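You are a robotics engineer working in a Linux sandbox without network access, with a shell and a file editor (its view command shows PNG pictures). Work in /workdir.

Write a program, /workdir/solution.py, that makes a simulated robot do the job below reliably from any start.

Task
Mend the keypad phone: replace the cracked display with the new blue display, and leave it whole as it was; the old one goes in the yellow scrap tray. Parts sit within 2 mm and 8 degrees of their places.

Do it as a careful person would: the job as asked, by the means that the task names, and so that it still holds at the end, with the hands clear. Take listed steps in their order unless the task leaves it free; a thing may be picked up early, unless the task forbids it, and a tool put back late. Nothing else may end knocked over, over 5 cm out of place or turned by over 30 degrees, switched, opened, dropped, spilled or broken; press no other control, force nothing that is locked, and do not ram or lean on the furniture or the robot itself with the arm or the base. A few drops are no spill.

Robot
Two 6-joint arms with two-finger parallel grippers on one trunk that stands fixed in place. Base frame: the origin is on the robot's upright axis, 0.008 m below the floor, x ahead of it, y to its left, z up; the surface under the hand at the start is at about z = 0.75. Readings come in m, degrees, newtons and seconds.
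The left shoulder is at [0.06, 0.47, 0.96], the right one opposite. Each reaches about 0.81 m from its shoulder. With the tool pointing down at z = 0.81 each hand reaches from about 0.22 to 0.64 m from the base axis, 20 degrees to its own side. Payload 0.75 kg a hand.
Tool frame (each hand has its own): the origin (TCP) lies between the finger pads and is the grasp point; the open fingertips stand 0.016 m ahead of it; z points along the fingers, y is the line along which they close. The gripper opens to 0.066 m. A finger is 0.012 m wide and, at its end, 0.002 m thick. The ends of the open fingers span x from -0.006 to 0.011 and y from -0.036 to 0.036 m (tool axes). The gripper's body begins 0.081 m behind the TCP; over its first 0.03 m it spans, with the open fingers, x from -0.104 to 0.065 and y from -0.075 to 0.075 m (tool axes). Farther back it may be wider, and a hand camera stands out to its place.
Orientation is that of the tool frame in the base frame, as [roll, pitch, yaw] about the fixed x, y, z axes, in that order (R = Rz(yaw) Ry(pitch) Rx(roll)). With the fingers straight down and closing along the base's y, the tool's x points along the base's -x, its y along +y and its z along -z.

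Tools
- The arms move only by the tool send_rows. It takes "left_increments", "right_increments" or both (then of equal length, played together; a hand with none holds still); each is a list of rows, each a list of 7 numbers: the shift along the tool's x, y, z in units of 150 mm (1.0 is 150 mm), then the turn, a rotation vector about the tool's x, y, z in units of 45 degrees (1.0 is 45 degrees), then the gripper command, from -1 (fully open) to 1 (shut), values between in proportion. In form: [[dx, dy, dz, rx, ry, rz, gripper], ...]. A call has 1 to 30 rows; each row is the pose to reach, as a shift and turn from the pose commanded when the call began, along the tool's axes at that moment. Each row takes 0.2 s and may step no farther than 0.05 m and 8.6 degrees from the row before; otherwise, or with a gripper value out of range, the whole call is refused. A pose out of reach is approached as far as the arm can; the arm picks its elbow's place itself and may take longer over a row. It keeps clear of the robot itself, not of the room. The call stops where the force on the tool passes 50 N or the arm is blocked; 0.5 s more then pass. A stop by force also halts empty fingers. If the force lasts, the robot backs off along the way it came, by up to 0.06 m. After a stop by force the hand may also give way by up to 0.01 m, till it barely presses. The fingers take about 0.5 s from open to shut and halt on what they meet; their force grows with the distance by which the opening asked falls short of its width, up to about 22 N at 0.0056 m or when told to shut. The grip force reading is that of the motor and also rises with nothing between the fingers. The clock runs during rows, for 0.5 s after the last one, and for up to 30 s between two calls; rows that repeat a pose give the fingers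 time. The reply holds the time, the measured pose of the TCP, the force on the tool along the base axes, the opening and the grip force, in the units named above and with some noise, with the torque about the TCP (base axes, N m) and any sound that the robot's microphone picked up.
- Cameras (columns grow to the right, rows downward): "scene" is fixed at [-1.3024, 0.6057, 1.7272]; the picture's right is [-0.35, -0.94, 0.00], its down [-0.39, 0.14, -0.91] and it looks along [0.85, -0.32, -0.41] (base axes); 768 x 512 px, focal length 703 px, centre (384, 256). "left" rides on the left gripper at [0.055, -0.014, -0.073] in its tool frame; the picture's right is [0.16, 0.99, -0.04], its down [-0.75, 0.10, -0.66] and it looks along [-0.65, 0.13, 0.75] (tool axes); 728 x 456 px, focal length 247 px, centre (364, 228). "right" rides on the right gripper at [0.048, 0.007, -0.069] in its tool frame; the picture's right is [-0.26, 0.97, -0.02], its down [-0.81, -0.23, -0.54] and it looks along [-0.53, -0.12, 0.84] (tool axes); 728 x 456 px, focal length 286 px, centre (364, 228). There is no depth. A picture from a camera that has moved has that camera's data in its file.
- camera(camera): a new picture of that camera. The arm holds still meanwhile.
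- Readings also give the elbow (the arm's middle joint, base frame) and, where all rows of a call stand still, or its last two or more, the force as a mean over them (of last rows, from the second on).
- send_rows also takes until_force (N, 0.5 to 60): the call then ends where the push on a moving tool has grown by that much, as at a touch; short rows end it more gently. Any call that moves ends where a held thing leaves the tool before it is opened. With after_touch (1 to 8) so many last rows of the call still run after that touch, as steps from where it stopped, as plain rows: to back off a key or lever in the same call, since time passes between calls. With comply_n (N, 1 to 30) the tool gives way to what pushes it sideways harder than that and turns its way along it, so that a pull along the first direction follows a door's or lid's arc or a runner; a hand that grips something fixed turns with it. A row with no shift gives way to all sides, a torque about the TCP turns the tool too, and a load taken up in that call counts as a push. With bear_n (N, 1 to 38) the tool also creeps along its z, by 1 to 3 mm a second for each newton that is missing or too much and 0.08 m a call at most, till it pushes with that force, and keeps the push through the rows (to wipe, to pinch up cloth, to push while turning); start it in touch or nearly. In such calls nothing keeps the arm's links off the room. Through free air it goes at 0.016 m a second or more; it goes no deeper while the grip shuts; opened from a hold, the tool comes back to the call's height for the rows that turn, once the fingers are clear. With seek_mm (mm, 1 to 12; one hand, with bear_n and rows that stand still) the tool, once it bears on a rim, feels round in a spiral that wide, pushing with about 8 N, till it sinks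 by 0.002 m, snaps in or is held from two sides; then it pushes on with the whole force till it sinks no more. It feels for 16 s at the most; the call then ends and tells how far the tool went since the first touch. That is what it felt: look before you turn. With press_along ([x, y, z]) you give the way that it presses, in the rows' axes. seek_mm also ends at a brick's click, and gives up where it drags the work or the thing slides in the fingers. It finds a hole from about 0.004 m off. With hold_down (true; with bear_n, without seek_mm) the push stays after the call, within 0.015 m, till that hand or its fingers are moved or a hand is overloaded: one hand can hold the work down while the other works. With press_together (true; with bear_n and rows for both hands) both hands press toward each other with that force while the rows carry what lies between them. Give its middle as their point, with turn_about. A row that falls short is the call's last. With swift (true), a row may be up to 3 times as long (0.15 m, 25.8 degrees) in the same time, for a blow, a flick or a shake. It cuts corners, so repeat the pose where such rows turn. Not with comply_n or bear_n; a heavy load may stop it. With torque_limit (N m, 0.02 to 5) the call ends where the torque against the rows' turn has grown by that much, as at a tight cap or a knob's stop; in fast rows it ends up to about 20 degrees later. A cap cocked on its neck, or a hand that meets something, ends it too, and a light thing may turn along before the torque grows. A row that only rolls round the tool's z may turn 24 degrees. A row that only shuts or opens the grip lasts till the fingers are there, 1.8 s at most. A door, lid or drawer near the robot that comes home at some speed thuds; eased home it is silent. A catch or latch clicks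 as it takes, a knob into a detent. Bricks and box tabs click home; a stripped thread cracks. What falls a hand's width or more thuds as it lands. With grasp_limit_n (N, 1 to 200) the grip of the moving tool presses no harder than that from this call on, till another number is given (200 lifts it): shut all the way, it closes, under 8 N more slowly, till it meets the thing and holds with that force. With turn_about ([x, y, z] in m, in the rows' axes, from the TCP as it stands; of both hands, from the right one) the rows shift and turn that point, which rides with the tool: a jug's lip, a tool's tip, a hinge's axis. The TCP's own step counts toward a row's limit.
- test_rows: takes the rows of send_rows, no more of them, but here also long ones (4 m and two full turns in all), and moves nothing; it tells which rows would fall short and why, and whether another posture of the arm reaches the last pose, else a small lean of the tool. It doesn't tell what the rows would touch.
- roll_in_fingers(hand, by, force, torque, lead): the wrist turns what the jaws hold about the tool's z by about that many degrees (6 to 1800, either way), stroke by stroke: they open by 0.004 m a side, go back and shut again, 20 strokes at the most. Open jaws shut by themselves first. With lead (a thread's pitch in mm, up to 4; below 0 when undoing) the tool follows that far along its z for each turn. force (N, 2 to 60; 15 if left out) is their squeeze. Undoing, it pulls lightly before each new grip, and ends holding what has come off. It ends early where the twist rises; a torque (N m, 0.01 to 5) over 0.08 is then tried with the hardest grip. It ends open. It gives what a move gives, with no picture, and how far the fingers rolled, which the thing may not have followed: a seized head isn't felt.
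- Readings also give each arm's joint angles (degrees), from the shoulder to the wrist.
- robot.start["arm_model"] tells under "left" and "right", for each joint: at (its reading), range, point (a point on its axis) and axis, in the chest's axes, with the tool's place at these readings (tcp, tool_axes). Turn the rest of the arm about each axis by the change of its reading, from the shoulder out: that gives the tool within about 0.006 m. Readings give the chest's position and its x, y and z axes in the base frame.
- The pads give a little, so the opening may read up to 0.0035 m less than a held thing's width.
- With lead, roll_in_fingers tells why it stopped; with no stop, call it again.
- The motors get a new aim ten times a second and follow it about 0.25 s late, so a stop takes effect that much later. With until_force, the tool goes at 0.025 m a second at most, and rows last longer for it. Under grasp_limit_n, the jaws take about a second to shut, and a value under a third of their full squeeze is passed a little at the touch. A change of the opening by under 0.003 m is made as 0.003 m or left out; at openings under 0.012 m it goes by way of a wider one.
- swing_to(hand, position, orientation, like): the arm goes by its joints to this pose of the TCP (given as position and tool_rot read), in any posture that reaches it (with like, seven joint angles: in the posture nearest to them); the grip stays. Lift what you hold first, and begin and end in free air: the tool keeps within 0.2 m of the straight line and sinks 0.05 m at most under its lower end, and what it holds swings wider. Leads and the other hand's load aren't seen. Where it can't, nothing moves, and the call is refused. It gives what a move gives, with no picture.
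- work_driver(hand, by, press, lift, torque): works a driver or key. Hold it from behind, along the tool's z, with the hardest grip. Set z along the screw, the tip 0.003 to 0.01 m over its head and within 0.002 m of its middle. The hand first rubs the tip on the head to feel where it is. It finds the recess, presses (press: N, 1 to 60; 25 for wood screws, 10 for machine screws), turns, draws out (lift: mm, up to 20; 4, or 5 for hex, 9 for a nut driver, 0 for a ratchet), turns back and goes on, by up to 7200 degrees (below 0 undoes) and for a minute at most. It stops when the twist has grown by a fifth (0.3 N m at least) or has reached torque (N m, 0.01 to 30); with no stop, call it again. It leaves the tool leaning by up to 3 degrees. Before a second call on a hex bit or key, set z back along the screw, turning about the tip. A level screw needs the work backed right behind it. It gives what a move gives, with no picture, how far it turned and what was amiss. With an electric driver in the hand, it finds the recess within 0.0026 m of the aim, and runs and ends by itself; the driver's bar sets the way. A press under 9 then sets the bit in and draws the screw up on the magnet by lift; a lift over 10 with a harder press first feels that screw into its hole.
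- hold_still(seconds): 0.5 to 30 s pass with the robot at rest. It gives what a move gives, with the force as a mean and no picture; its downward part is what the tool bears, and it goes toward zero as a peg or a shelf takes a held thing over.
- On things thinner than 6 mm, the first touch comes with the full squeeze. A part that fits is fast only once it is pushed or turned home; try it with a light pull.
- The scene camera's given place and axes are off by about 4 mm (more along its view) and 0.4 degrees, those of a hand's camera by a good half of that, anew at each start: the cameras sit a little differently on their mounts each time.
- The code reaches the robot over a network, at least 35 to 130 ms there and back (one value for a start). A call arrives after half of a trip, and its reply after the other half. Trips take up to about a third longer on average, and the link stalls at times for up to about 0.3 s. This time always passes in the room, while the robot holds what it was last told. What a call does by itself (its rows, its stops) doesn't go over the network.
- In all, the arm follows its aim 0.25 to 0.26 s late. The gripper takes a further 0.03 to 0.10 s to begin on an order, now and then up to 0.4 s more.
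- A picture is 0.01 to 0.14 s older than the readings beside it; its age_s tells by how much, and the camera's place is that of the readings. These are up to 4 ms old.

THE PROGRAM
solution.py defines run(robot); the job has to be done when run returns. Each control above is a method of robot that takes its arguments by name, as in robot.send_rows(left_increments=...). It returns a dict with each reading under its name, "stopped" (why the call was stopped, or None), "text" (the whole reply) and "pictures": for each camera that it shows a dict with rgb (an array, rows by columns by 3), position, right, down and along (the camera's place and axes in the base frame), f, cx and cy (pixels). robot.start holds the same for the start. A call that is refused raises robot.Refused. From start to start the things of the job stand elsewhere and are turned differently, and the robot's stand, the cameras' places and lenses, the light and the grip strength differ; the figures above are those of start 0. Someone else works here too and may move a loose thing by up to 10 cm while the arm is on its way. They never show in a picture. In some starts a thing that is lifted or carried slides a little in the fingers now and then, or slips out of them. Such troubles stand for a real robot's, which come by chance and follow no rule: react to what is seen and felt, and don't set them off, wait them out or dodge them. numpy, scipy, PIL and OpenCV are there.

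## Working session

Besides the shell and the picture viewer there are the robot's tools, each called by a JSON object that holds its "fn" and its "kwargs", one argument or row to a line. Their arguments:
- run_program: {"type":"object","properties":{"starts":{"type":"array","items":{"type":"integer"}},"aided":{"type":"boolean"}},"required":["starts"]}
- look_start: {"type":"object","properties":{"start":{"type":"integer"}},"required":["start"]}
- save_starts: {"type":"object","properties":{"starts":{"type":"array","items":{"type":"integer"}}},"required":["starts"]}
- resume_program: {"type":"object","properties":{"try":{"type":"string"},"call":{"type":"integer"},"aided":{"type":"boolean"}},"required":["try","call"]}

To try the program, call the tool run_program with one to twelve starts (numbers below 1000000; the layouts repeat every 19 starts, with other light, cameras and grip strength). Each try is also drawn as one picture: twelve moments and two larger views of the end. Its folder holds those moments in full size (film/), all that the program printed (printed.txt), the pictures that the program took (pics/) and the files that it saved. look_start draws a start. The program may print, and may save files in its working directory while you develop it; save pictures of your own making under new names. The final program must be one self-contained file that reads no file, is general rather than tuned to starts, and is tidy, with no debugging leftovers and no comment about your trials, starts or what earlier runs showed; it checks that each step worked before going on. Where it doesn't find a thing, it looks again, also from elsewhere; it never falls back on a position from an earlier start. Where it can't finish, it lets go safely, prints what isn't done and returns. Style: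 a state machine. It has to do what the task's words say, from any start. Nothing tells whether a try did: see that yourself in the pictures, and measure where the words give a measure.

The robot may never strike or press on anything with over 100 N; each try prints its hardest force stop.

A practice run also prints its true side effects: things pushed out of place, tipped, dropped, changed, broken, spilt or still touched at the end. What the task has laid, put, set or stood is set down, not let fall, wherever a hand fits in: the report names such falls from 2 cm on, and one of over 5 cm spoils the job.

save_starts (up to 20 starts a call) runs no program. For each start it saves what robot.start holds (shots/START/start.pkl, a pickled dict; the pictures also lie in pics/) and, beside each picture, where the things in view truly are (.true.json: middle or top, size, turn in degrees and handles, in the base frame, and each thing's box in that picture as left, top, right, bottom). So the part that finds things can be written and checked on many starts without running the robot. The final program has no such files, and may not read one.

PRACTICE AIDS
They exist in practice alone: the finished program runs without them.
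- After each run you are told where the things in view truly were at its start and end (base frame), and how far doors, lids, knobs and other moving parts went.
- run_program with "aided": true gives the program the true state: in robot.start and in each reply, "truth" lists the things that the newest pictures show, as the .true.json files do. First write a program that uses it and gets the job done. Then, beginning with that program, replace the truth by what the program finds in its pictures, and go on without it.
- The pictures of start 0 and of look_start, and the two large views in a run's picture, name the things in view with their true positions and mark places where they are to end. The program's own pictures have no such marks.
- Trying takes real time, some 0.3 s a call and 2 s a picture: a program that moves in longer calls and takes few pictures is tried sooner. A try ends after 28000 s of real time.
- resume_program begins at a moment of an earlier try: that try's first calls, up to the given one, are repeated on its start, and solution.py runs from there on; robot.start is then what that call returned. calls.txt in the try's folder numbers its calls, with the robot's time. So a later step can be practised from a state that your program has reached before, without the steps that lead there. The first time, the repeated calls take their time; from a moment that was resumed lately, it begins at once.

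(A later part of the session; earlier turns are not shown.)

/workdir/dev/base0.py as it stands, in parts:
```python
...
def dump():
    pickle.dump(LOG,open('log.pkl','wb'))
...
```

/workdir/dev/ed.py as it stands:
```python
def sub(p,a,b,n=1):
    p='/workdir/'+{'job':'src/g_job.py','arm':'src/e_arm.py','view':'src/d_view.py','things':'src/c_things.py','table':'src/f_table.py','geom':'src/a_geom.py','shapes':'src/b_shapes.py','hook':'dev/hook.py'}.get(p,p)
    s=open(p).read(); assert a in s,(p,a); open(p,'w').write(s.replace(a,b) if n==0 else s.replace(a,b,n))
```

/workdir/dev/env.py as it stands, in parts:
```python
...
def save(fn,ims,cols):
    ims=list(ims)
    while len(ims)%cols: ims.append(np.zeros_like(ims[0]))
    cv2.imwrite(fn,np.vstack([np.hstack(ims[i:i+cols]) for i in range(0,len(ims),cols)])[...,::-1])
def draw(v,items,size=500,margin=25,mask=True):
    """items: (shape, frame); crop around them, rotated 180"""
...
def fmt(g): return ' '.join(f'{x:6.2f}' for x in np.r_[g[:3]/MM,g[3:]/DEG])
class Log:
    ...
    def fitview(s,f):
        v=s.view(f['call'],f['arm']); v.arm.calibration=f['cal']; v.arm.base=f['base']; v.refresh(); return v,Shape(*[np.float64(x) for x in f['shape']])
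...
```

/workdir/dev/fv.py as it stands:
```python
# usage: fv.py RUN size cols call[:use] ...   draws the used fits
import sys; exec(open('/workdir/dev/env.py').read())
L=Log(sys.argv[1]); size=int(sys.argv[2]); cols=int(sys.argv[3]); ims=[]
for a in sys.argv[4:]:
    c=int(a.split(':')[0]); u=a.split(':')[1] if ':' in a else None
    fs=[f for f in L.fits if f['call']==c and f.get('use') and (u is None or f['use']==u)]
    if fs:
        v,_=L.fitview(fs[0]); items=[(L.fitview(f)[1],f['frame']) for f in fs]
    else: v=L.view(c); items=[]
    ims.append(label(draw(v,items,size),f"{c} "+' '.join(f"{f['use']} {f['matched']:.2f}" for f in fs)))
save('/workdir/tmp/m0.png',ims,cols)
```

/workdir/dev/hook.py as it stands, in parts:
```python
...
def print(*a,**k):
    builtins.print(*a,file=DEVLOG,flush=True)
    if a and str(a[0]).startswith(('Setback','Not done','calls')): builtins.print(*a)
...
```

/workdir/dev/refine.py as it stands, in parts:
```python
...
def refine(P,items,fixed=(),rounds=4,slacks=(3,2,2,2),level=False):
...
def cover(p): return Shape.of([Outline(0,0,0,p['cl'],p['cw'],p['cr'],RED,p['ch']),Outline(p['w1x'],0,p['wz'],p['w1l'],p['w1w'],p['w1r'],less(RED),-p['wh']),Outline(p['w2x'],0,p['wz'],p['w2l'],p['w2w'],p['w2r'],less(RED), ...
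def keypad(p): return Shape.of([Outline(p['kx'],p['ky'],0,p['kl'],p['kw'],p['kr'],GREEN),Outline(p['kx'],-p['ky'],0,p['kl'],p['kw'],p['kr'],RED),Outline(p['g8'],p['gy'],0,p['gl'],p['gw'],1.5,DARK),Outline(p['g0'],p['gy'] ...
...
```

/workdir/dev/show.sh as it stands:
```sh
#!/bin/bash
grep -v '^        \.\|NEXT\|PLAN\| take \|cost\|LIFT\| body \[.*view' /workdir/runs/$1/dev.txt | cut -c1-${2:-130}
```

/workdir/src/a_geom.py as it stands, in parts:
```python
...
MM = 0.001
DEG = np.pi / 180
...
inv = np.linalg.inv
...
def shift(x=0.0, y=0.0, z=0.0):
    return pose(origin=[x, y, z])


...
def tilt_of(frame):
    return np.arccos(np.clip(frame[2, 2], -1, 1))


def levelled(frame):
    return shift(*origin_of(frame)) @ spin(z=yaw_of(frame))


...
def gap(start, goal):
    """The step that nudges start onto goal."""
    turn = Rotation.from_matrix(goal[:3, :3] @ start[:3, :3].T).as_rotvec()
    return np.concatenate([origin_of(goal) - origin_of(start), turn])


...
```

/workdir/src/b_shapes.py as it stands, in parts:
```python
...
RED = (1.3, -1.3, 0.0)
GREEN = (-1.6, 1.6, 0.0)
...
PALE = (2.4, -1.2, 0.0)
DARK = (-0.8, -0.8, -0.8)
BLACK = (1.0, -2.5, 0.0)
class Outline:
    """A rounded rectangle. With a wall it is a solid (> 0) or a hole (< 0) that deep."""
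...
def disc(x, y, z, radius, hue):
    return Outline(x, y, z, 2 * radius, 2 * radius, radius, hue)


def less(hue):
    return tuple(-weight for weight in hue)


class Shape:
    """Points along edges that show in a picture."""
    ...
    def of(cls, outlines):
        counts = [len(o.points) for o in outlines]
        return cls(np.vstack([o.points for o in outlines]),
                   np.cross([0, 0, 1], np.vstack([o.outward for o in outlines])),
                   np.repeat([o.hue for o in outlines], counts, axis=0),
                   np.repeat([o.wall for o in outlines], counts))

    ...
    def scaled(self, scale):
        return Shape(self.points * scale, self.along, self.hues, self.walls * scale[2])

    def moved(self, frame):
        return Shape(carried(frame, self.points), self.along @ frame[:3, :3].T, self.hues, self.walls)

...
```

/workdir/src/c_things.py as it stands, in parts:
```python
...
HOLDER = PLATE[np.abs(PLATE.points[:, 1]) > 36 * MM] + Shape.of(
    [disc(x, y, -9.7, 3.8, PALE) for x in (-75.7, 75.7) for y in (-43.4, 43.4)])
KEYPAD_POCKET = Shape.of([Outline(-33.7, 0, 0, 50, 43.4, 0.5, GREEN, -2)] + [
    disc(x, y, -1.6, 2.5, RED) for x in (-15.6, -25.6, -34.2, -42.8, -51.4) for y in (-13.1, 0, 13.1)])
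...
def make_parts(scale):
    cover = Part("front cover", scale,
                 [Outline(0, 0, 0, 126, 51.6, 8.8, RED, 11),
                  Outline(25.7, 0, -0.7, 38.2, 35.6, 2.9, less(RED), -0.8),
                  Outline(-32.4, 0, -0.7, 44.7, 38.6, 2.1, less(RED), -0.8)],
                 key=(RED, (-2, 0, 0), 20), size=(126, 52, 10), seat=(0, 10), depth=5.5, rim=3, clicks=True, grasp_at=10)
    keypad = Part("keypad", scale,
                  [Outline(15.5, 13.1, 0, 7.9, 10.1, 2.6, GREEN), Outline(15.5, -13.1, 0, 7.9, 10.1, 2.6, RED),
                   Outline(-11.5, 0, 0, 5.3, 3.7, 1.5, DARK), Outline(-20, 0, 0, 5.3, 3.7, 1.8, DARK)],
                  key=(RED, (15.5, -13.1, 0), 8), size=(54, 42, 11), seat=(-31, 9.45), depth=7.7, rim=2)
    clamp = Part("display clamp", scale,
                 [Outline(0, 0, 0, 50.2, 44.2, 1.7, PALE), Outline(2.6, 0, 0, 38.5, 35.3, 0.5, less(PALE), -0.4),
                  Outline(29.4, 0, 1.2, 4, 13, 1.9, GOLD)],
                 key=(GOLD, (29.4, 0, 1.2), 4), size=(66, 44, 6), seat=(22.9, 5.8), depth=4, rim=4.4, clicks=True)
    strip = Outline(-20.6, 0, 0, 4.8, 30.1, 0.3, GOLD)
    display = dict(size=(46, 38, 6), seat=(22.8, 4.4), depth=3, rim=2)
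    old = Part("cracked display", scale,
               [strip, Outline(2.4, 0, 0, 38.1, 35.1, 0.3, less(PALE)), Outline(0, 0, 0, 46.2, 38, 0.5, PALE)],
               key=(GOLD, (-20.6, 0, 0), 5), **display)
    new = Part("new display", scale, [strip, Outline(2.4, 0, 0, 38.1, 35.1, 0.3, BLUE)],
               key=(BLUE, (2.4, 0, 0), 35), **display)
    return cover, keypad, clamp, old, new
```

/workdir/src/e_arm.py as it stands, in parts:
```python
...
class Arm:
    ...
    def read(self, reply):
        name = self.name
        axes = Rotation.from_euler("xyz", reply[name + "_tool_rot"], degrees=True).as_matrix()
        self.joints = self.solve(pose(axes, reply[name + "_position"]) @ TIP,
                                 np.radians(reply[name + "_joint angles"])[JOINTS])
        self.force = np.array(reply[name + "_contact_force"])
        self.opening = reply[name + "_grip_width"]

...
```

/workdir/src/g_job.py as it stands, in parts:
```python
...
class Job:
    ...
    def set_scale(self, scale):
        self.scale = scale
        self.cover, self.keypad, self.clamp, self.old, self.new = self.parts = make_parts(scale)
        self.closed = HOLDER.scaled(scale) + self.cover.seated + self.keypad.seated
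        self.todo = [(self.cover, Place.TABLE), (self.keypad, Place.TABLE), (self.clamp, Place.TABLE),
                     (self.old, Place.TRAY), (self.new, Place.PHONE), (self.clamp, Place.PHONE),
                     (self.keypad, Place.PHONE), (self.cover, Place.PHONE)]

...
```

```bash
cd /workdir; cat > dev/t31.py <<'EOF'
from refine import *
import refine as R
items=[]; B={}
def mk(sc):
    def b(p): return Shape.of([Outline(0,0,p['cz'],p['cl'],p['cw'],p['cr'],RED,p['ch']),Outline(p['w1x'],0,p['wz'],p['w1l'],p['w1w'],p['w1r'],less(RED),-p['wh']),Outline(p['w2x'],0,p['wz'],p['w2l'],p['w2w'],p['w2r'],less(RED),-p['wh'])]).scaled(sc)
    return b
for run in ['026_start3','026_start6','029_start1','029_start11','029_start12','029_start14','029_start16','029_start36']:
    L=Log(run); sn=L.d['snaps']; sc=sn[max(sn)]['job']['scale']; b=mk(sc); n=0
    for f in L.fits:
        if f['tag']=='front cover' and f.get('use') and f['matched']>0.65 and f['in_view']>0.6 and n<12:
            v,_=L.fitview(f); items.append([v,b,f['frame']]); v.run=run; v.call=f['call']; v.m0=f['matched']; v.f0=f['frame']; v.use=f['use']; n+=1
print(len(items))
P=dict(cz=-2,cl=126,cw=51.6,cr=8.8,ch=8,w1x=25.7,w1l=38.2,w1w=35.6,w1r=2.9,wz=0,wh=1,w2x=-32.4,w2l=44.7,w2w=39.6,w2r=2.1)
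refine(P,items,fixed=('wz','cl'),rounds=6,slacks=(5,4,3,2,2,2))
for it in items: print(it[0].run,it[0].call,it[0].use,'%.2f -> %.2f'%(it[0].m0,it[3].matched),fmt(gap(np.eye(4),inv(it[0].f0)@it[2])),'tilt %.1f'%(tilt_of(it[2])/DEG))
pickle.dump((P,[(it[0].run,it[0].call,it[2]) for it in items]),open('/workdir/tmp/t31.pkl','wb'))
sel=[it for it in items if it[0].run=='029_start14'][-8:-2]
save('/workdir/tmp/m0.png',[draw(it[0],[(it[1](P),it[2])],620) for it in sel],3)
EOF
cd dev && time python t31.py
```

```text
76
round 0 median miss 0.607 step 2.37
round 1 median miss 0.235 step 0.91
round 2 median miss 0.2 step 0.6
round 3 median miss 0.195 step 0.23
round 4 median miss 0.192 step 0.31
round 5 median miss 0.191 step 0.33
cz=0.55, cw=51.65, cr=9.20, ch=4.38(+-1.1), w1x=25.45, w1l=37.48, w1w=34.95, w1r=2.17, wh=0.38, w2x=-32.75, w2l=45.97, w2w=40.05, w2r=2.28
026_start3 56 take 0.91 -> 0.89  -0.30  -0.06  -0.39   0.73  -0.38   0.06 tilt 0.6
026_start3 61 take 0.96 -> 0.90  -0.35   0.03  -0.22   0.32  -0.25   0.02 tilt 0.3
026_start3 119 held 0.78 -> 0.93  -0.34   0.06  -0.81  -0.33  -0.75   0.11 tilt 0.7
026_start3 123 held 0.84 -> 1.00  -0.42   0.02  -0.22   0.21  -0.27   0.05 tilt 1.1
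026_start3 612 take 0.82 -> 1.00  -0.44   0.01  -0.32  -0.13  -0.63   0.15 tilt 0.3
026_start3 616 take 0.81 -> 1.00  -0.40   0.03  -0.46  -0.20  -0.55   0.14 tilt 0.2
026_start3 638 held 0.84 -> 0.98  -0.30   0.02  -0.54   0.14  -0.44   0.03 tilt 0.6
026_start3 660 check 0.97 -> 0.92  -0.25   0.03  -0.45   0.23  -0.33   0.06 tilt 0.2
026_start6 57 take 0.92 -> 0.82  -0.27  -0.06  -0.39   0.26  -0.34  -0.00 tilt 0.2
026_start6 62 take 0.89 -> 0.83  -0.23  -0.02  -0.59   0.12  -0.39  -0.02 tilt 0.4
026_start6 121 held 0.73 -> 0.95  -0.45   0.08  -0.11  -1.03  -0.40  -0.03 tilt 1.2
026_start6 131 held 0.84 -> 1.00  -0.40   0.00  -0.26  -0.33  -0.29  -0.06 tilt 0.9
026_start6 487 take 0.83 -> 1.00  -0.40   0.05  -0.13  -0.84  -0.45  -0.18 tilt 0.7
026_start6 492 take 0.79 -> 0.96  -0.43   0.04  -0.42  -0.12  -0.54  -0.23 tilt 0.2
026_start6 512 held 0.77 -> 0.95  -0.36   0.04  -0.30  -0.49  -0.23  -0.02 tilt 1.2
026_start6 536 check 0.87 -> 0.81  -0.08  -0.12  -1.15  -0.07  -0.89   0.14 tilt 0.8
029_start1 52 take 0.98 -> 0.93  -0.50  -0.04  -0.10  -0.01  -0.24   0.04 tilt 0.2
029_start1 55 take 0.93 -> 0.93  -0.43   0.04  -0.41  -0.10  -0.28   0.04 tilt 0.3
029_start1 119 held 0.82 -> 0.96  -0.45  -0.01  -0.48  -0.04  -0.31  -0.10 tilt 1.5
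029_start1 128 held 0.74 -> 0.96  -0.57  -0.08  -0.28   0.06  -0.19  -0.06 tilt 1.0
029_start1 615 take 0.84 -> 1.00  -0.53   0.02  -0.36  -0.13  -0.45  -0.07 tilt 0.6
029_start1 620 take 0.88 -> 1.00  -0.43   0.02  -0.46  -0.11  -0.36  -0.14 tilt 0.4
029_start1 643 held 0.80 -> 0.91  -0.46  -0.06  -0.43   0.29  -0.21  -0.04 tilt 1.4
029_start1 671 check 0.96 -> 0.92  -0.31  -0.06  -0.45   0.18  -0.20  -0.23 tilt 0.2
029_start11 52 take 0.95 -> 0.87  -0.34   0.07  -0.34  -0.35  -0.40   0.03 tilt 0.5
029_start11 58 take 0.91 -> 0.88  -0.48   0.08  -0.21   0.21  -0.26   0.08 tilt 0.2
029_start11 71 take 0.93 -> 0.83  -0.37   0.08  -0.23  -0.22  -0.29   0.04 tilt 0.1
029_start11 76 take 0.91 -> 0.87  -0.40   0.08  -0.32   0.13  -0.24   0.10 tilt 0.2
029_start11 116 take 0.95 -> 0.87  -0.35   0.07  -0.33  -0.04  -0.44   0.03 tilt 0.2
029_start11 122 take 0.93 -> 0.88  -0.44   0.13  -0.22  -0.13  -0.16  -0.02 tilt 0.2
029_start11 143 take 0.96 -> 0.87  -0.29   0.08  -0.45  -0.12  -0.47  -0.00 tilt 0.1
029_start11 148 take 0.91 -> 0.88  -0.47   0.09  -0.19  -0.02  -0.21  -0.05 tilt 0.2
029_start11 180 take 0.93 -> 0.79   0.05  -0.05  -0.59  -0.02  -0.27   0.12 tilt 0.1
029_start11 187 take 0.94 -> 0.84  -0.14  -0.03  -0.86  -0.63  -0.59   0.27 tilt 0.4
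029_start11 208 take 0.95 -> 0.84  -0.25  -0.02  -0.63  -0.26  -0.63   0.13 tilt 0.5
029_start11 216 take 0.91 -> 0.79  -0.36  -0.03  -0.64  -0.10  -0.55   0.28 tilt 0.4
029_start12 57 take 0.97 -> 0.86  -0.38  -0.11  -0.14   0.25  -0.17  -0.01 tilt 0.3
029_start12 62 take 0.88 -> 0.89  -0.32  -0.08  -0.59   0.36  -0.30   0.08 tilt 0.6
029_start12 115 held 0.94 -> 0.98  -0.37  -0.10  -0.32   0.10  -0.25  -0.15 tilt 0.2
029_start12 123 held 0.81 -> 0.99  -0.43   0.00  -0.37  -0.40  -0.36  -0.05 tilt 0.8
029_start12 678 take 0.80 -> 0.97  -0.49   0.02   0.34  -0.58   0.06  -0.25 tilt 0.9
029_start12 684 take 0.83 -> 0.99  -0.46  -0.03  -0.21  -0.06  -0.18  -0.18 tilt 0.4
029_start12 703 held 0.82 -> 0.95  -0.42  -0.01  -0.40  -0.30  -0.35  -0.08 tilt 1.1
029_start12 730 check 0.89 -> 0.88  -0.44  -0.03  -0.56  -0.11  -0.42   0.05 tilt 0.2
029_start14 52 take 0.93 -> 0.87  -0.21   0.00  -0.72   0.06  -0.48   0.08 tilt 0.3
029_start14 59 take 0.83 -> 0.85  -0.21  -0.01  -0.73  -0.18  -0.29   0.03 tilt 0.1
029_start14 119 held 0.84 -> 0.97   0.39   0.06  -0.94  -0.92  -0.14   0.13 tilt 1.0
029_start14 124 held 0.76 -> 1.00  -0.40   0.05  -0.35   0.04  -0.23   0.08 tilt 1.0
029_start14 438 take 0.78 -> 0.90  -0.78   0.03   0.86  -2.93   0.94  -0.54 tilt 1.0
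029_start14 441 take 0.79 -> 0.95  -0.38  -0.11  -0.78  -0.07  -0.76   0.30 tilt 0.6
029_start14 445 take 0.73 -> 0.94  -0.12   0.15  -1.84  -1.30  -1.33  -0.15 tilt 0.3
029_start14 471 held 0.81 -> 0.97   0.06   0.06  -1.53  -0.04  -1.07  -0.08 tilt 0.2
029_start14 495 held 0.79 -> 1.00   0.08   0.07  -1.53  -0.27  -1.09  -0.13 tilt 1.4
029_start14 510 held 0.79 -> 1.00   0.14   0.06  -1.62  -0.50  -1.17  -0.13 tilt 1.4
029_start14 543 check 0.66 -> 0.90   0.61  -0.36  -1.78  -0.44  -0.79   0.55 tilt 0.3
029_start14 547 take 0.71 -> 0.91   0.58  -0.27  -2.14  -2.46  -1.42   0.61 tilt 0.4
029_start16 52 take 1.00 -> 0.91  -0.30  -0.00  -0.26  -0.20  -0.51   0.03 tilt 0.4
029_start16 56 take 0.94 -> 0.90  -0.31  -0.08  -0.39  -0.00  -0.42   0.10 tilt 0.1
029_start16 103 held 0.92 -> 0.98  -0.37  -0.01  -0.27   0.00  -0.33  -0.13 tilt 0.6
029_start16 113 held 0.82 -> 0.97  -0.39   0.01  -0.28  -0.17  -0.37  -0.02 tilt 1.0
029_start16 488 take 0.82 -> 0.85  -0.42   0.15   0.07  -1.99  -1.21  -0.27 tilt 1.4
029_start16 493 take 0.79 -> 0.85  -0.43   0.13   0.06  -1.49  -0.78  -0.31 tilt 1.5
029_start16 516 held 0.85 -> 0.92   0.00  -0.15  -1.37   0.03  -1.17   0.22 tilt 1.2
029_start16 542 check 0.96 -> 0.91  -0.19  -0.01  -0.62   0.47  -0.35   0.04 tilt 0.8
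029_start36 56 take 0.90 -> 0.84  -0.24  -0.07  -0.73   0.29  -0.43  -0.04 tilt 0.2
029_start36 61 take 0.90 -> 0.83  -0.36  -0.03  -0.56   0.12  -0.32   0.06 tilt 0.3
029_start36 119 held 0.84 -> 0.98  -0.31   0.04  -0.75  -0.13  -0.50   0.32 tilt 13.9
029_start36 121 held 0.84 -> 0.99  -0.43   0.06  -0.43   0.13  -0.35   0.06 tilt 9.2
029_start36 134 held 0.79 -> 0.96  -0.58   0.08  -0.30   0.15  -0.21   0.17 tilt 7.5
029_start36 144 held 0.83 -> 1.00  -0.61   0.01  -0.36   0.16  -0.24   0.07 tilt 0.8
029_start36 148 held 0.84 -> 1.00  -0.61   0.04  -0.36   0.06  -0.26   0.10 tilt 0.3
029_start36 152 held 0.84 -> 1.00  -0.61   0.03  -0.35   0.10  -0.25   0.08 tilt 0.3
029_start36 156 held 0.84 -> 1.00  -0.60   0.02  -0.34   0.18  -0.23   0.11 tilt 0.3
029_start36 160 held 0.84 -> 1.00  -0.61   0.02  -0.33   0.22  -0.23   0.14 tilt 0.1
029_start36 164 held 0.84 -> 1.00  -0.60   0.01  -0.35   0.24  -0.24   0.12 tilt 0.3
029_start36 168 held 0.84 -> 1.00  -0.61   0.02  -0.35   0.21  -0.23   0.11 tilt 0.2
real	0m4.688s
user	0m4.239s
sys	0m0.595s
```

```bash
cd /workdir
cat > dev/t32.py <<'EOF'
from refine import *
items=[]; closedviews=[]
def mk(sc):
    def b(p): return Shape.of([Outline(0,0,p['cz'],p['cl'],p['cw'],p['cr'],RED,p['ch']),Outline(p['w1x'],0,p['wz'],p['w1l'],p['w1w'],p['w1r'],less(RED),-p['wh']),Outline(p['w2x'],0,p['wz'],p['w2l'],p['w2w'],p['w2r'],less(RED),-p['wh'])]).scaled(sc)
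    return b
for run in ['026_start3','026_start6','029_start1','029_start11','029_start12','029_start14','029_start16','029_start36']:
    L=Log(run); sn=L.d['snaps']; J=sn[max(sn)]['job']; sc=J['scale']; b=mk(sc); n=0
    for f in L.fits:
        if f['tag']=='front cover' and f.get('use') in('take','held') and 100<f['call']<(541 if '14' in run else 150 if '36' in run else 2000) and '11' not in run and f['in_view']>0.6:
            v,_=L.fitview(f); items.append([v,b,f['frame']]); v.run=run; v.call=f['call']; v.m0=f['matched']; v.f0=f['frame']; v.use=f['use']; v.th=J['table'][1]; v.sc=sc
print(len(items))
P=dict(cz=0,cl=126,cw=51.6,cr=9.2,ch=10,w1x=25.45,w1l=37.5,w1w=35,w1r=2.2,wz=-0.5,wh=0.6,w2x=-32.75,w2l=46,w2w=40,w2r=2.3)
for fixed in [('cz','cl','ch')]:
    refine(P,items,fixed=fixed,rounds=6,slacks=(5,3,2,2,2,2))
for it in items: print(it[0].run,it[0].call,it[0].use,'%.2f -> %.2f'%(it[0].m0,it[3].matched),fmt(gap(np.eye(4),inv(it[0].f0)@it[2])),'tilt',(inv(levelled(it[2]))@it[2])[2,:2]/DEG,'over table %.1f'%((it[2][2,3]-it[0].th)/MM/it[0].sc[2]))
sel=[it for it in items if it[0].run in('029_start16','029_start12')][-8:-2]
save('/workdir/tmp/m0.png',[draw(it[0],[(it[1](P),it[2])],620) for it in sel],3)
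EOF
cd dev && time python t32.py
```

```text
38
round 0 median miss 0.196 step 0.72
round 1 median miss 0.173 step 0.16
round 2 median miss 0.179 step 0.12
round 3 median miss 0.181 step 0.06
round 4 median miss 0.182 step 0.02
round 5 median miss 0.183 step 0.01
cw=51.65, cr=9.22, w1x=25.38, w1l=38.45, w1w=35.06, w1r=2.42, wz=0.54(+-0.1), wh=1.63(+-0.1), w2x=-32.68(+-0.1), w2l=46.13, w2w=40.16, w2r=2.26
026_start3 119 held 0.78 -> 0.95  -0.34   0.03  -0.38  -0.19  -0.79   0.13 tilt [0.685 0.364] over table 40.7
026_start3 123 held 0.84 -> 1.00  -0.46  -0.01   0.20   0.28  -0.20   0.03 tilt [ 0.94  -0.365] over table 64.2
026_start3 612 take 0.82 -> 1.00  -0.42   0.00   0.11  -0.12  -0.63   0.14 tilt [-0.26 -0.02] over table 11.1
026_start3 616 take 0.81 -> 1.00  -0.44   0.01   0.01  -0.15  -0.62   0.16 tilt [-0.166  0.041] over table 10.3
026_start3 638 held 0.84 -> 0.96  -0.35  -0.01  -0.07   0.25  -0.40   0.03 tilt [ 0.059 -0.435] over table 49.2
026_start6 121 held 0.73 -> 0.96  -0.46   0.10   0.24  -0.77  -0.26  -0.02 tilt [ 0.328 -0.797] over table 37.3
026_start6 131 held 0.84 -> 0.99  -0.44   0.03   0.19  -0.40  -0.23  -0.07 tilt [ 0.545 -0.736] over table 61.8
026_start6 487 take 0.83 -> 1.00  -0.43   0.07   0.29  -0.75  -0.48  -0.22 tilt [-0.576 -0.328] over table 11.1
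026_start6 492 take 0.79 -> 0.99  -0.44   0.05   0.03  -0.17  -0.55  -0.24 tilt [-0.153 -0.062] over table 10.3
026_start6 512 held 0.77 -> 0.94  -0.40   0.07   0.17  -0.61  -0.18  -0.01 tilt [-0.009  1.103] over table 46.7
029_start1 119 held 0.82 -> 0.94  -0.56  -0.00   0.02  -0.02  -0.34  -0.13 tilt [1.404 0.669] over table 38.4
029_start1 128 held 0.74 -> 0.96  -0.65  -0.07   0.19   0.05  -0.16  -0.06 tilt [0.933 0.138] over table 59.0
029_start1 615 take 0.84 -> 1.00  -0.59   0.03   0.15  -0.14  -0.51  -0.07 tilt [-0.279  0.461] over table 10.9
029_start1 620 take 0.88 -> 1.00  -0.50   0.01   0.03  -0.05  -0.41  -0.16 tilt [-0.107  0.442] over table 10.4
029_start1 643 held 0.80 -> 0.93  -0.57  -0.05   0.07   0.27  -0.23  -0.03 tilt [0.292 1.335] over table 45.2
029_start12 115 held 0.94 -> 0.97  -0.40  -0.08   0.21   0.05  -0.22  -0.16 tilt [0.117 0.099] over table 35.8
029_start12 123 held 0.81 -> 1.00  -0.50   0.03   0.14  -0.49  -0.33  -0.05 tilt [ 0.681 -0.543] over table 54.9
029_start12 678 take 0.80 -> 1.00  -0.56   0.04   0.71  -0.46  -0.08  -0.25 tilt [-0.686  0.375] over table 11.2
029_start12 684 take 0.83 -> 0.99  -0.43  -0.02   0.29   0.02  -0.18  -0.20 tilt [-0.348  0.185] over table 10.4
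029_start12 703 held 0.82 -> 0.95  -0.45   0.02   0.11  -0.46  -0.37  -0.13 tilt [0.058 0.953] over table 46.3
029_start14 119 held 0.84 -> 0.97   0.39   0.05  -0.44  -0.95  -0.13   0.12 tilt [0.467 0.795] over table 40.1
029_start14 124 held 0.76 -> 1.00  -0.45   0.01   0.11   0.07  -0.23   0.08 tilt [ 0.241 -0.884] over table 48.9
029_start14 438 take 0.78 -> 1.00  -0.79   0.08   0.80  -1.45   0.09  -0.63 tilt [0.532 2.418] over table 9.2
029_start14 441 take 0.79 -> 1.00  -0.42  -0.15  -0.11   0.39  -1.01   0.33 tilt [-0.209  0.028] over table 10.6
029_start14 445 take 0.73 -> 1.00  -0.16   0.14  -1.21  -1.02  -1.47  -0.12 tilt [-0.075  0.069] over table 10.3
029_start14 471 held 0.81 -> 0.99   0.04   0.03  -1.03   0.01  -1.05  -0.09 tilt [ 0.097 -0.074] over table 47.2
029_start14 495 held 0.79 -> 1.00   0.04   0.04  -1.04  -0.19  -1.07  -0.12 tilt [ 1.204 -0.515] over table 46.7
029_start14 510 held 0.79 -> 0.98   0.10   0.05  -1.13  -0.51  -1.18  -0.12 tilt [ 1.106 -0.878] over table 45.2
029_start16 103 held 0.92 -> 0.97  -0.40   0.02   0.24  -0.39  -0.19  -0.10 tilt [0.071 0.137] over table 37.6
029_start16 113 held 0.82 -> 0.99  -0.46   0.04   0.16  -0.41  -0.32  -0.01 tilt [ 0.553 -1.045] over table 64.7
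029_start16 488 take 0.82 -> 0.98  -0.51   0.16   0.23  -1.31  -0.91  -0.27 tilt [-0.38  -0.725] over table 12.9
029_start16 493 take 0.79 -> 0.98  -0.50   0.09   0.17  -0.50  -0.70  -0.26 tilt [-0.199 -0.466] over table 11.1
029_start16 516 held 0.85 -> 0.91  -0.03  -0.16  -0.93   0.03  -1.10   0.20 tilt [-0.156  1.164] over table 49.5
029_start36 119 held 0.84 -> 0.98  -0.43   0.01  -0.23  -0.08  -0.49   0.33 tilt [-6.883 12.009] over table 56.5
029_start36 121 held 0.84 -> 0.98  -0.49   0.04   0.08   0.22  -0.29   0.06 tilt [ 8.417 -3.374] over table 57.5
029_start36 134 held 0.79 -> 0.96  -0.65   0.07   0.18   0.02  -0.18   0.16 tilt [-7.091  2.407] over table 63.2
029_start36 144 held 0.83 -> 1.00  -0.69  -0.01   0.14   0.15  -0.24   0.07 tilt [ 0.603 -0.562] over table 58.3
029_start36 148 held 0.84 -> 1.00  -0.70   0.02   0.15   0.05  -0.25   0.10 tilt [ 0.147 -0.247] over table 55.9
real	0m2.532s
user	0m2.431s
sys	0m0.300s
```

```bash
cd /workdir; cat > dev/t33.py <<'EOF'
from refine import *
import sys
def cov(p,win=True): return Shape.of([Outline(0,0,0,p['cl'],p['cw'],p['cr'],RED,p['ch']),Outline(p['w1x'],0,p['wz'],p['w1l'],p['w1w'],p['w1r'],less(RED),-p['wh']),Outline(p['w2x'],0,p['wz'],p['w2l'],p['w2w'],p['w2r'],less(RED),-p['wh'])][:3 if win else 2])
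def mk(sc,win):
    def b(p):
        pl=Shape.of([Outline(0,0,p['pz'],169.7,p['pw'],6.4,BLACK,p['ph'])]); pl=pl[np.abs(Shape.of([Outline(0,0,0,169.7,105.2,6.4,BLACK,1)]).points[:,1])>36*MM]
        h=pl+Shape.of([disc(x*p['sx'],y*p['sy'],p['sz'],3.8,PALE) for x in(-1,1) for y in(-1,1)])
        k=Shape.of([Outline(15.5, 13.1, 0, 7.9, 10.1, 2.6, GREEN), Outline(15.5, -13.1, 0, 7.9, 10.1, 2.6, RED),Outline(-11.5, 0, 0, 5.3, 3.7, 1.5, DARK), Outline(-20, 0, 0, 5.3, 3.7, 1.8, DARK)])
        return (h.moved(shift(p['hx']*MM))+cov(p,win).moved(shift(p['cx']*MM,0,p['cz']*MM))+k.moved(shift(-31*MM,0,9.45*MM))).scaled(sc)
    return b
for mode,win in (('near',False),('near',True),('cal',False),('cal',True)):
    items=[]
    for run in ['026_start3','026_start6','029_start1','029_start11','029_start12','029_start14','029_start16','029_start36']:
        L=Log(run); sn=L.d['snaps']; J=sn[max(sn)]['job']; sc=J['scale']; b=mk(sc,win); seen={}
        for f in L.fits:
            if mode=='near' and f['tag']=='front cover' and f.get('use')=='take' and f['call']<70: seen[f['call']]=(f,f['frame']@shift(z=-10*MM*sc[2]))
            if mode=='cal' and 2<f['call']<38 and f['matched']>0.6 and len(f['shape'][0])>200: seen[f['call']]=(f,f['frame'])
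        for f,T in seen.values():
            v,_=L.fitview(f); items.append([v,b,T])
    P=dict(cl=126,cw=51.65,cr=9.2,ch=10,w1x=25.4,w1l=38.4,w1w=35.05,w1r=2.4,wz=0.5,wh=1.6,w2x=-32.7,w2l=46.1,w2w=40.15,w2r=2.3,pz=-11.3,pw=105.2,ph=8.5,sx=75.7,sy=43.4,sz=-9.7,hx=0,cx=0,cz=10)
    free=['cx','cz','hx','sz']+(['w2x','w2l','w2w'] if win else [])+(['sx','sy','pw','pz','ch','cl'] if mode=='cal' else [])
    print(mode,win,len(items))
    refine(P,items,fixed=[k for k in P if k not in free],rounds=4,slacks=(3,2,2,2))
    print(np.mean([it[3].matched for it in items]))
EOF
cd dev && time python t33.py | grep -v 'round [012]'
```

```text
near False 16
round 3 median miss 0.225 step 0.0
sz=-9.71, hx=-0.08, cx=-0.55, cz=10.03
0.912196278333902
near True 16
round 3 median miss 0.254 step 0.27
w2x=-32.63, w2l=45.21, w2w=38.80, sz=-9.69, hx=-0.07, cx=-0.56, cz=10.08
0.9081708861202635
cal False 124
round 3 median miss 0.214 step 0.07
cl=126.63, ch=9.49, pz=-11.42, pw=104.70, sx=75.50, sy=43.21, sz=-9.71, hx=-0.08, cx=-0.14, cz=9.20
0.9289238531354144
cal True 124
round 3 median miss 0.234 step 0.07
cl=126.54, ch=9.53, w2x=-32.60, w2l=45.30, w2w=38.65, pz=-11.45, pw=104.73, sx=75.52, sy=43.22, sz=-9.73, hx=-0.12, cx=-0.19, cz=9.26
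0.924939626296307
real	0m16.493s
user	0m15.363s
sys	0m1.269s
```

```bash
cd /workdir; python - <<'EOF'
exec(open('dev/ed.py').read())
sub('things','''                 [Outline(0, 0, 0, 126, 51.6, 8.8, RED, 11),
                  Outline(25.7, 0, -0.7, 38.2, 35.6, 2.9, less(RED), -0.8),
                  Outline(-32.4, 0, -0.7, 44.7, 38.6, 2.1, less(RED), -0.8)],
                 key=(RED, (-2, 0, 0), 20), size=(126, 52, 10), seat=(0, 10), depth=5.5, rim=3, clicks=True, grasp_at=10)''',
'''                 [Outline(0, 0, 0, 126, 51.65, 9.2, RED, 10),
                  Outline(25.4, 0, 0.5, 38.4, 35.05, 2.4, less(RED), -1.6),
                  Outline(-32.7, 0, 0.5, 46.1, 40.15, 2.3, less(RED), -1.6)],
                 key=(RED, (-2, 0, 0), 20), size=(126, 52, 10), seat=(-0.5, 10),
                 depth=5.5, rim=3, clicks=True, grasp_at=10)''')
sub('shapes','''KEYPAD_POCKET =''','''CLOSED_CASE = Shape.of([Outline(0, 0, 10, 126, 51.6, 8.8, RED, 11),
                        Outline(25.7, 0, 9.3, 38.2, 35.6, 2.9, less(RED), -0.8),
                        Outline(-32.4, 0, 9.3, 44.7, 38.6, 2.1, less(RED), -0.8)])
KEYPAD_POCKET =''')
sub('job','''HOLDER.scaled(scale) + self.cover.seated + self.keypad.seated''','''(HOLDER + CLOSED_CASE).scaled(scale) + self.keypad.seated''')
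EOF
sed -n '/#[0-9]* BRACE front/,/PARK/p' runs/029_start36/dev.txt | head -60 | cut -c1-140
```

```text
#71 BRACE front cover
    brace (10, -55, 60) 13.156610184806773 [ 75.97  57.64  64.74 -66.52  53.68  48.13]
        . 78 creep 0.0 15.3 [0.9 -0.4 17.8 | 0.1 -0.2 -0.2] [-1.6 -4.1  1.7]
        . 79 creep 0.6 15.8 [1.0 -0.1 17.7 | -0.1 -0.3 -0.1] [-0.5 -1.7  2.2]
        . 80 creep 1.5 15.7 [0.5 0.7 17.4 | 0.1 -0.1 0.1] [-0.8 -3.   0.7]
        . 81 creep 1.2 15.4 [0.5 0.7 17.3 | 0.1 -0.1 0.1] [-0.3 -2.1  1.1]
        . 82 creep 2.4 15.3 [0.3 1.2 17.0 | 0.3 0.0 0.1] [-0.1  0.6  1.4]
        . 83 creep 1.9 15.0 [0.1 1.5 16.9 | 0.3 0.0 0.2] [-0.5 -0.1  1.2]
        . 84 creep 3.5 14.9 [-0.0 1.1 15.1 | 0.2 0.0 0.1] [ 1.  -2.   1.8]
        . 85 creep 2.8 13.1 [-0.1 0.3 12.7 | -0.1 0.2 0.2] [-0.7 -4.1  1.9]
        . 86 creep 2.2 10.7 [-0.2 0.4 10.2 | -0.3 0.2 0.3] [-0.9 -5.2  1.2]
        . 87 creep 1.8 8.2 [0.2 0.3 9.1 | -0.2 -0.0 0.2] [-0.9 -3.4  2.5]
        . 88 creep 1.4 7.1 [0.1 -0.4 7.3 | -0.2 -0.0 0.1] [-1.2 -3.7  1.2]
        . 89 creep 1.1 5.3 [0.1 -0.2 7.3 | -0.1 0.1 0.1] [-0.5 -3.   2. ]
        . 90 creep 2.3 5.3 [-0.2 -0.4 4.3 | -0.1 0.2 0.0] [-0.6 -2.9  1.2]
        . 91 creep 1.8 2.3 [-0.0 -0.1 4.0 | -0.1 0.1 0.1] [-1.3 -5.1  3. ]
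        . 92 creep 1.5 2.0 [-0.0 -0.1 4.0 | -0.1 0.1 0.1] [-1.6 -5.7  3.1]
        . 93 creep 2.8 2.0 [0.4 0.2 3.5 | 0.1 -0.1 0.1] [-1.2 -4.3  4.8]
        . 94 creep 2.3 1.5 [0.4 0.2 3.5 | 0.1 -0.1 0.1] [-1.9 -4.3  3.6]
        . 95 creep 4.0 1.5 [0.4 0.3 3.5 | -0.1 -0.0 0.2] [-0.8 -4.4  4.3]
        . 96 creep 6.6 1.5 [0.5 0.5 3.3 | -0.0 -0.1 0.2] [-1.5 -2.   6.6]
        . 97 creep 9.7 1.3 [0.6 0.6 3.1 | -0.3 -0.5 0.3] [-2.1 -5.7 11.2]
        . 98 creep 12.8 1.1 [0.6 0.6 2.9 | -0.2 -0.6 0.3] [-0.1 -0.5 13.6]
        . 99 creep 15.9 0.9 [0.6 0.6 2.8 | -0.3 -0.5 0.4] [ 0.  -1.7 16.9]
    helper [0.6 0.6 2.8 | -0.3 -0.5 0.4] [ 0.  -1.7 16.9]
      #102 heard pop stopped None [None]
        . 102 creep 0.0 1.5 [0.4 0.1 0.1 | -0.0 -0.0 0.1] [ 3.6 -3.9 -2.9]
        . 103 creep 0.6 1.5 [0.9 -0.1 2.4 | -0.1 -0.2 0.0] [ 2.2 -1.9 -2.2]
        . 104 creep 0.5 2.7 [0.8 -0.0 2.5 | -0.1 -0.2 0.1] [ 3.2 -1.7 -2. ]
        . 105 creep 0.0 4.8 [-0.3 -0.4 3.2 | -0.7 -0.0 0.3] [ 0.9  3.3 -3. ]
        . 106 creep 0.0 5.0 [-0.3 -0.4 3.2 | -0.7 -0.0 0.3] [ 1.2  3.3 -2.3]
        . 107 creep 0.6 5.0 [-0.4 -0.2 3.6 | -0.6 0.1 0.3] [ 2.2  3.7 -3.2]
        . 108 creep 0.5 5.2 [-0.2 -0.5 4.5 | -0.6 0.1 0.2] [ 0.   3.6 -3.1]
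        . 109 creep 0.4 5.7 [0.5 -0.1 6.2 | -0.4 0.0 0.2] [ 2.5  6.  -3.4]
        . 110 creep 0.3 6.5 [0.5 -0.0 6.9 | -0.4 -0.1 0.2] [ 2.2  6.  -4. ]
      #112 heard pop stopped None [[1.6, 6.2, -4.0]]
#117 PULL front cover
        . 118 creep 0.0 3.5 [2.1 -3.9 18.4 | -0.8 -1.2 0.2] [-3.3  2.5  1. ]
    #119 held [-11.0 -5.2 6.6 | 12.4 9.6 10.6] view 0.69 match 0.84
    #119 body [0.4 2.5 -2.2 | 0.1 -0.0 -0.1] view 0.95 match 0.18
    apart [-9.8 -8.7 17.6 | 11.4 8.6 10.8] height 18.4
      truth keypad phone body [0.409, 0.082, 0.771] -87.0 0 [0.766, 0.776]
#119 LIFT front cover
#119 PARK front coverTraceback (most recent call last):
  File "<stdin>", line 11, in <module>
  File "<string>", line 3, in sub
AssertionError: ('/workdir/src/b_shapes.py', 'KEYPAD_POCKET =')
```

```bash
cd /workdir; dev/show.sh 029_start12 150 | sed -n '/GRIP cracked/,/GRIP new/p' | head -70;  dev/show.sh 029_start1 150 | sed -n '/CHECK new/,$p' | head -70
```

```text
#254 GRIP cracked display
    was [-0.1 -0.1 -0.1 | 0.3 0.2 0.1]
    width 34.1 for 34.8 [-1.9 0.5 -1.7 | 0.0 0.1 -0.2]
#273 SCRAP cracked display
    #276 held [1.4 0.8 -2.1 | -3.9 -18.4 -0.9] view 0.80 match 0.81
    tray [420.   225.   669.48] -69
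    touch [-0.4 -1.1 4.4 | -0.1 0.1 -0.3] [-1.   0.5  6.1]
Setback: something is in the way of the cracked display
#282 RECOVER cracked display
#283 PARK cracked display
    #286 held [-0.9 -0.1 1.7 | 4.1 17.5 0.8] view 0.78 match 1.00
    touch [0.6 0.3 -0.5 | -0.1 -0.2 0.4] [-1.1  0.6 10.7]
#297 GRIP cracked display
    width 34.1 for 34.8 [-1.0 0.9 -0.6 | 0.2 0.2 0.6]
#313 SCRAP cracked display
    #316 held [2.1 1.1 -2.3 | -2.6 -18.1 -0.1] view 0.81 match 0.83
    tray [420.   224.73 669.48] -69
    touch [1.1 -0.6 3.7 | -0.1 0.1 0.0] [-1.4  0.3  6.9]
Setback: the cracked display is not where it was
#325 RECOVER cracked display
#326 SEARCH cracked display
    tray [420.   224.73 669.48] -69
      glass 0.02 1.03 match 0.89 cracked display
      glass 0.03 0.60 match 0.88 cracked display
      glass 0.03 1.02 match 0.95 cracked display
      glass 0.03 1.09 match 0.90 cracked display
Setback: the cracked display is not to be seen
#342 RECOVER cracked display
#345 GRIP cracked display
      glass 0.66 0.02 match 0.69 cracked display
    width 34.1 for 34.8 [-0.8 0.7 0.1 | 0.1 0.0 0.0]
#363 SCRAP cracked display
    #366 held [1.6 0.9 -1.1 | -4.7 -20.9 -1.0] view 0.79 match 0.81
    #368 held [-0.7 -0.0 1.1 | 5.0 20.7 0.9] view 0.77 match 1.00
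    touch [1.1 0.9 -0.5 | 0.0 -0.4 0.1] [ 0.3  0.9 15.9]
#380 SEARCH cracked display
    tray [419.69 220.   669.48] -65
      glass 0.48 0.09 match 0.99 cracked display
      glass 0.34 -0.05 match 1.00 cracked display
      glass 0.45 0.05 match 1.00 cracked display
      glass 0.02 0.60 match 0.89 cracked display
      glass 0.40 -0.05 match 0.57 cracked display
      glass 0.03 1.02 match 0.94 cracked display
      glass 0.03 1.09 match 0.91 cracked display
#397 GRIP cracked display
    width 34.1 for 34.8 [-0.2 0.4 -0.0 | 0.1 0.1 0.0]
#415 SCRAP cracked display
    #418 held [0.2 0.3 2.0 | 4.5 -25.8 0.2] view 0.77 match 0.79
    tray [421.29 222.14 669.48] -64
    touch [1.5 -2.2 7.1 | -0.0 -0.1 -0.3] [-0.7 -0.2 10.8]
Setback: something is in the way of the cracked display
#426 RECOVER cracked display
#427 PARK cracked display
    #430 held [-1.0 -0.1 -1.8 | -2.9 15.7 0.1] view 0.79 match 1.00
    touch [1.1 -0.6 -0.8 | -0.2 -0.2 0.6] [-0.4  2.1 17.4]
#440 GRIP cracked display
    width 34.1 for 34.8 [0.6 -0.1 -0.3 | 0.0 -0.1 0.1]
#455 SCRAP cracked display
    #458 held [0.5 -0.1 -0.7 | 0.6 -0.1 -0.1] view 0.79 match 0.75
    tray [422.56 222.26 669.48] -62
    touch [0.4 -0.8 -0.4 | -0.3 0.1 0.2] [-0.9 -0.2  5.3]
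    yellow 0.92
      truth cracked display [0.415, 0.217, 0.672] -62.0 0 [0.669, 0.674]
      truth yellow scrap tray [0.42, 0.217, 0.676] -68.0 0 [0.665, 0.687]
#470 GRIP new display
#445 CHECK new display
    #447 check [0.2 -0.2 -0.3 | 0.4 0.4 -0.2] view 1.00 match 0.78
      truth new blue display [0.498, 0.073, 0.764] -90.0 0 [0.761, 0.767]
      truth keypad phone body [0.475, 0.073, 0.758] -89.0 0 [0.754, 0.763]
    off 0.3428591730839335 -0.025827619465750365
#447 GRIP display clamp
    width 43.2 for 43.6 [0.6 1.3 0.2 | -0.2 -0.2 0.2]
#472 INSERT display clamp
    #478 held [0.1 1.4 0.7 | -0.2 -0.4 -0.2] view 0.91 match 0.93
    peck [1.2 -1.6 3.2 | -0.4 -0.2 0.0] [ 2.  -2.  12.4] []
    peck [0.7 -1.4 2.8 | -0.3 -0.2 -0.2] [0.5 0.5 5. ] []
    peck [-0.1 -0.1 3.1 | 0.0 0.0 -0.0] [-3.6  3.   5.5] []
    #498 held [-0.0 -0.0 0.1 | 0.3 0.7 0.1] view 0.92 match 0.88
    peck [0.8 -0.9 3.1 | -0.1 -0.3 -0.3] [ 1.3 -1.1  7.4] []
    peck [1.2 -1.1 3.4 | -0.2 -0.1 0.1] [ 1.5 -2.   5.2] []
    peck [0.4 -0.4 0.1 | 0.0 -0.0 0.2] [ 0.9 -0.7  7.4] []
    push [0.7 0.0 -0.3 | -0.3 -0.0 -0.1] [-0.6  0.6 25.4] []
#527 CHECK display clamp
    #529 check [0.3 0.0 0.7 | 0.0 0.6 -0.1] view 1.00 match 0.95
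      truth keypad phone body [0.475, 0.074, 0.758] -89.0 0 [0.754, 0.763]
      truth steel display clamp [0.5, 0.074, 0.767] -90.0 0 [0.764, 0.769]
    off 0.29566647747671093 0.9860980398441336
#529 PRESS display clamp
      #547 heard snap stopped None [[1.9, -2.2, 23.4]]
    press [0.6 -0.5 -0.9 | -0.4 0.1 -0.0] [ 4.  -4.6 40.7] 0.0371 ['snap']
#557 GRIP keypad
    width 40.9 for 41.6 [-0.1 1.1 0.4 | -0.1 -0.0 -0.2]
#581 INSERT keypad
    #585 held [0.7 1.3 -0.2 | -0.2 -1.3 0.1] view 1.00 match 0.70
    peck [0.1 0.0 1.3 | 0.1 0.1 -0.1] [-2.4  1.9  9.7] []
    peck [0.3 -1.1 1.6 | -0.2 -0.1 -0.1] [-0.2 -0.7  5.6] []
    peck [0.8 0.2 0.1 | 0.1 -0.1 -0.0] [-0.6  0.1  7.2] []
#609 CHECK keypad
    #611 check [0.0 -1.1 0.3 | 0.0 -0.1 0.1] view 1.00 match 0.92
      truth white keypad [0.444, 0.073, 0.766] -90.0 0 [0.761, 0.771]
      truth keypad phone body [0.475, 0.074, 0.758] -89.0 0 [0.754, 0.763]
    off 1.1895530525357147 0.3667112510513607
#611 GRIP front cover
    width 51.3 for 51.5 [0.5 1.3 0.2 | -0.0 -0.2 -0.3]
#639 INSERT front cover
    #643 held [0.4 1.3 -0.3 | 0.1 0.4 -0.1] view 0.68 match 0.80
    peck [0.0 -0.8 1.5 | -0.2 0.2 -0.4] [-0.5  0.2  5.4] []
      #665 heard snap stopped None [[-1.1, 1.0, 18.8]]
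    push [-0.1 -0.5 -0.4 | -0.3 0.2 -0.2] [-2.3  2.4 23. ] ['snap']
#669 CHECK front cover
    #671 check [-0.5 -0.4 0.4 | -0.2 0.8 -0.1] view 0.72 match 0.96
      truth keypad phone body [0.475, 0.074, 0.758] -89.0 0 [0.754, 0.763]
      truth red front cover [0.475, 0.074, 0.767] -91.0 0 [0.763, 0.771]
    off 0.7351554739157342 1.3394994520969858
#671 FINISH 
calls 674 pictures 72 real s 648
```

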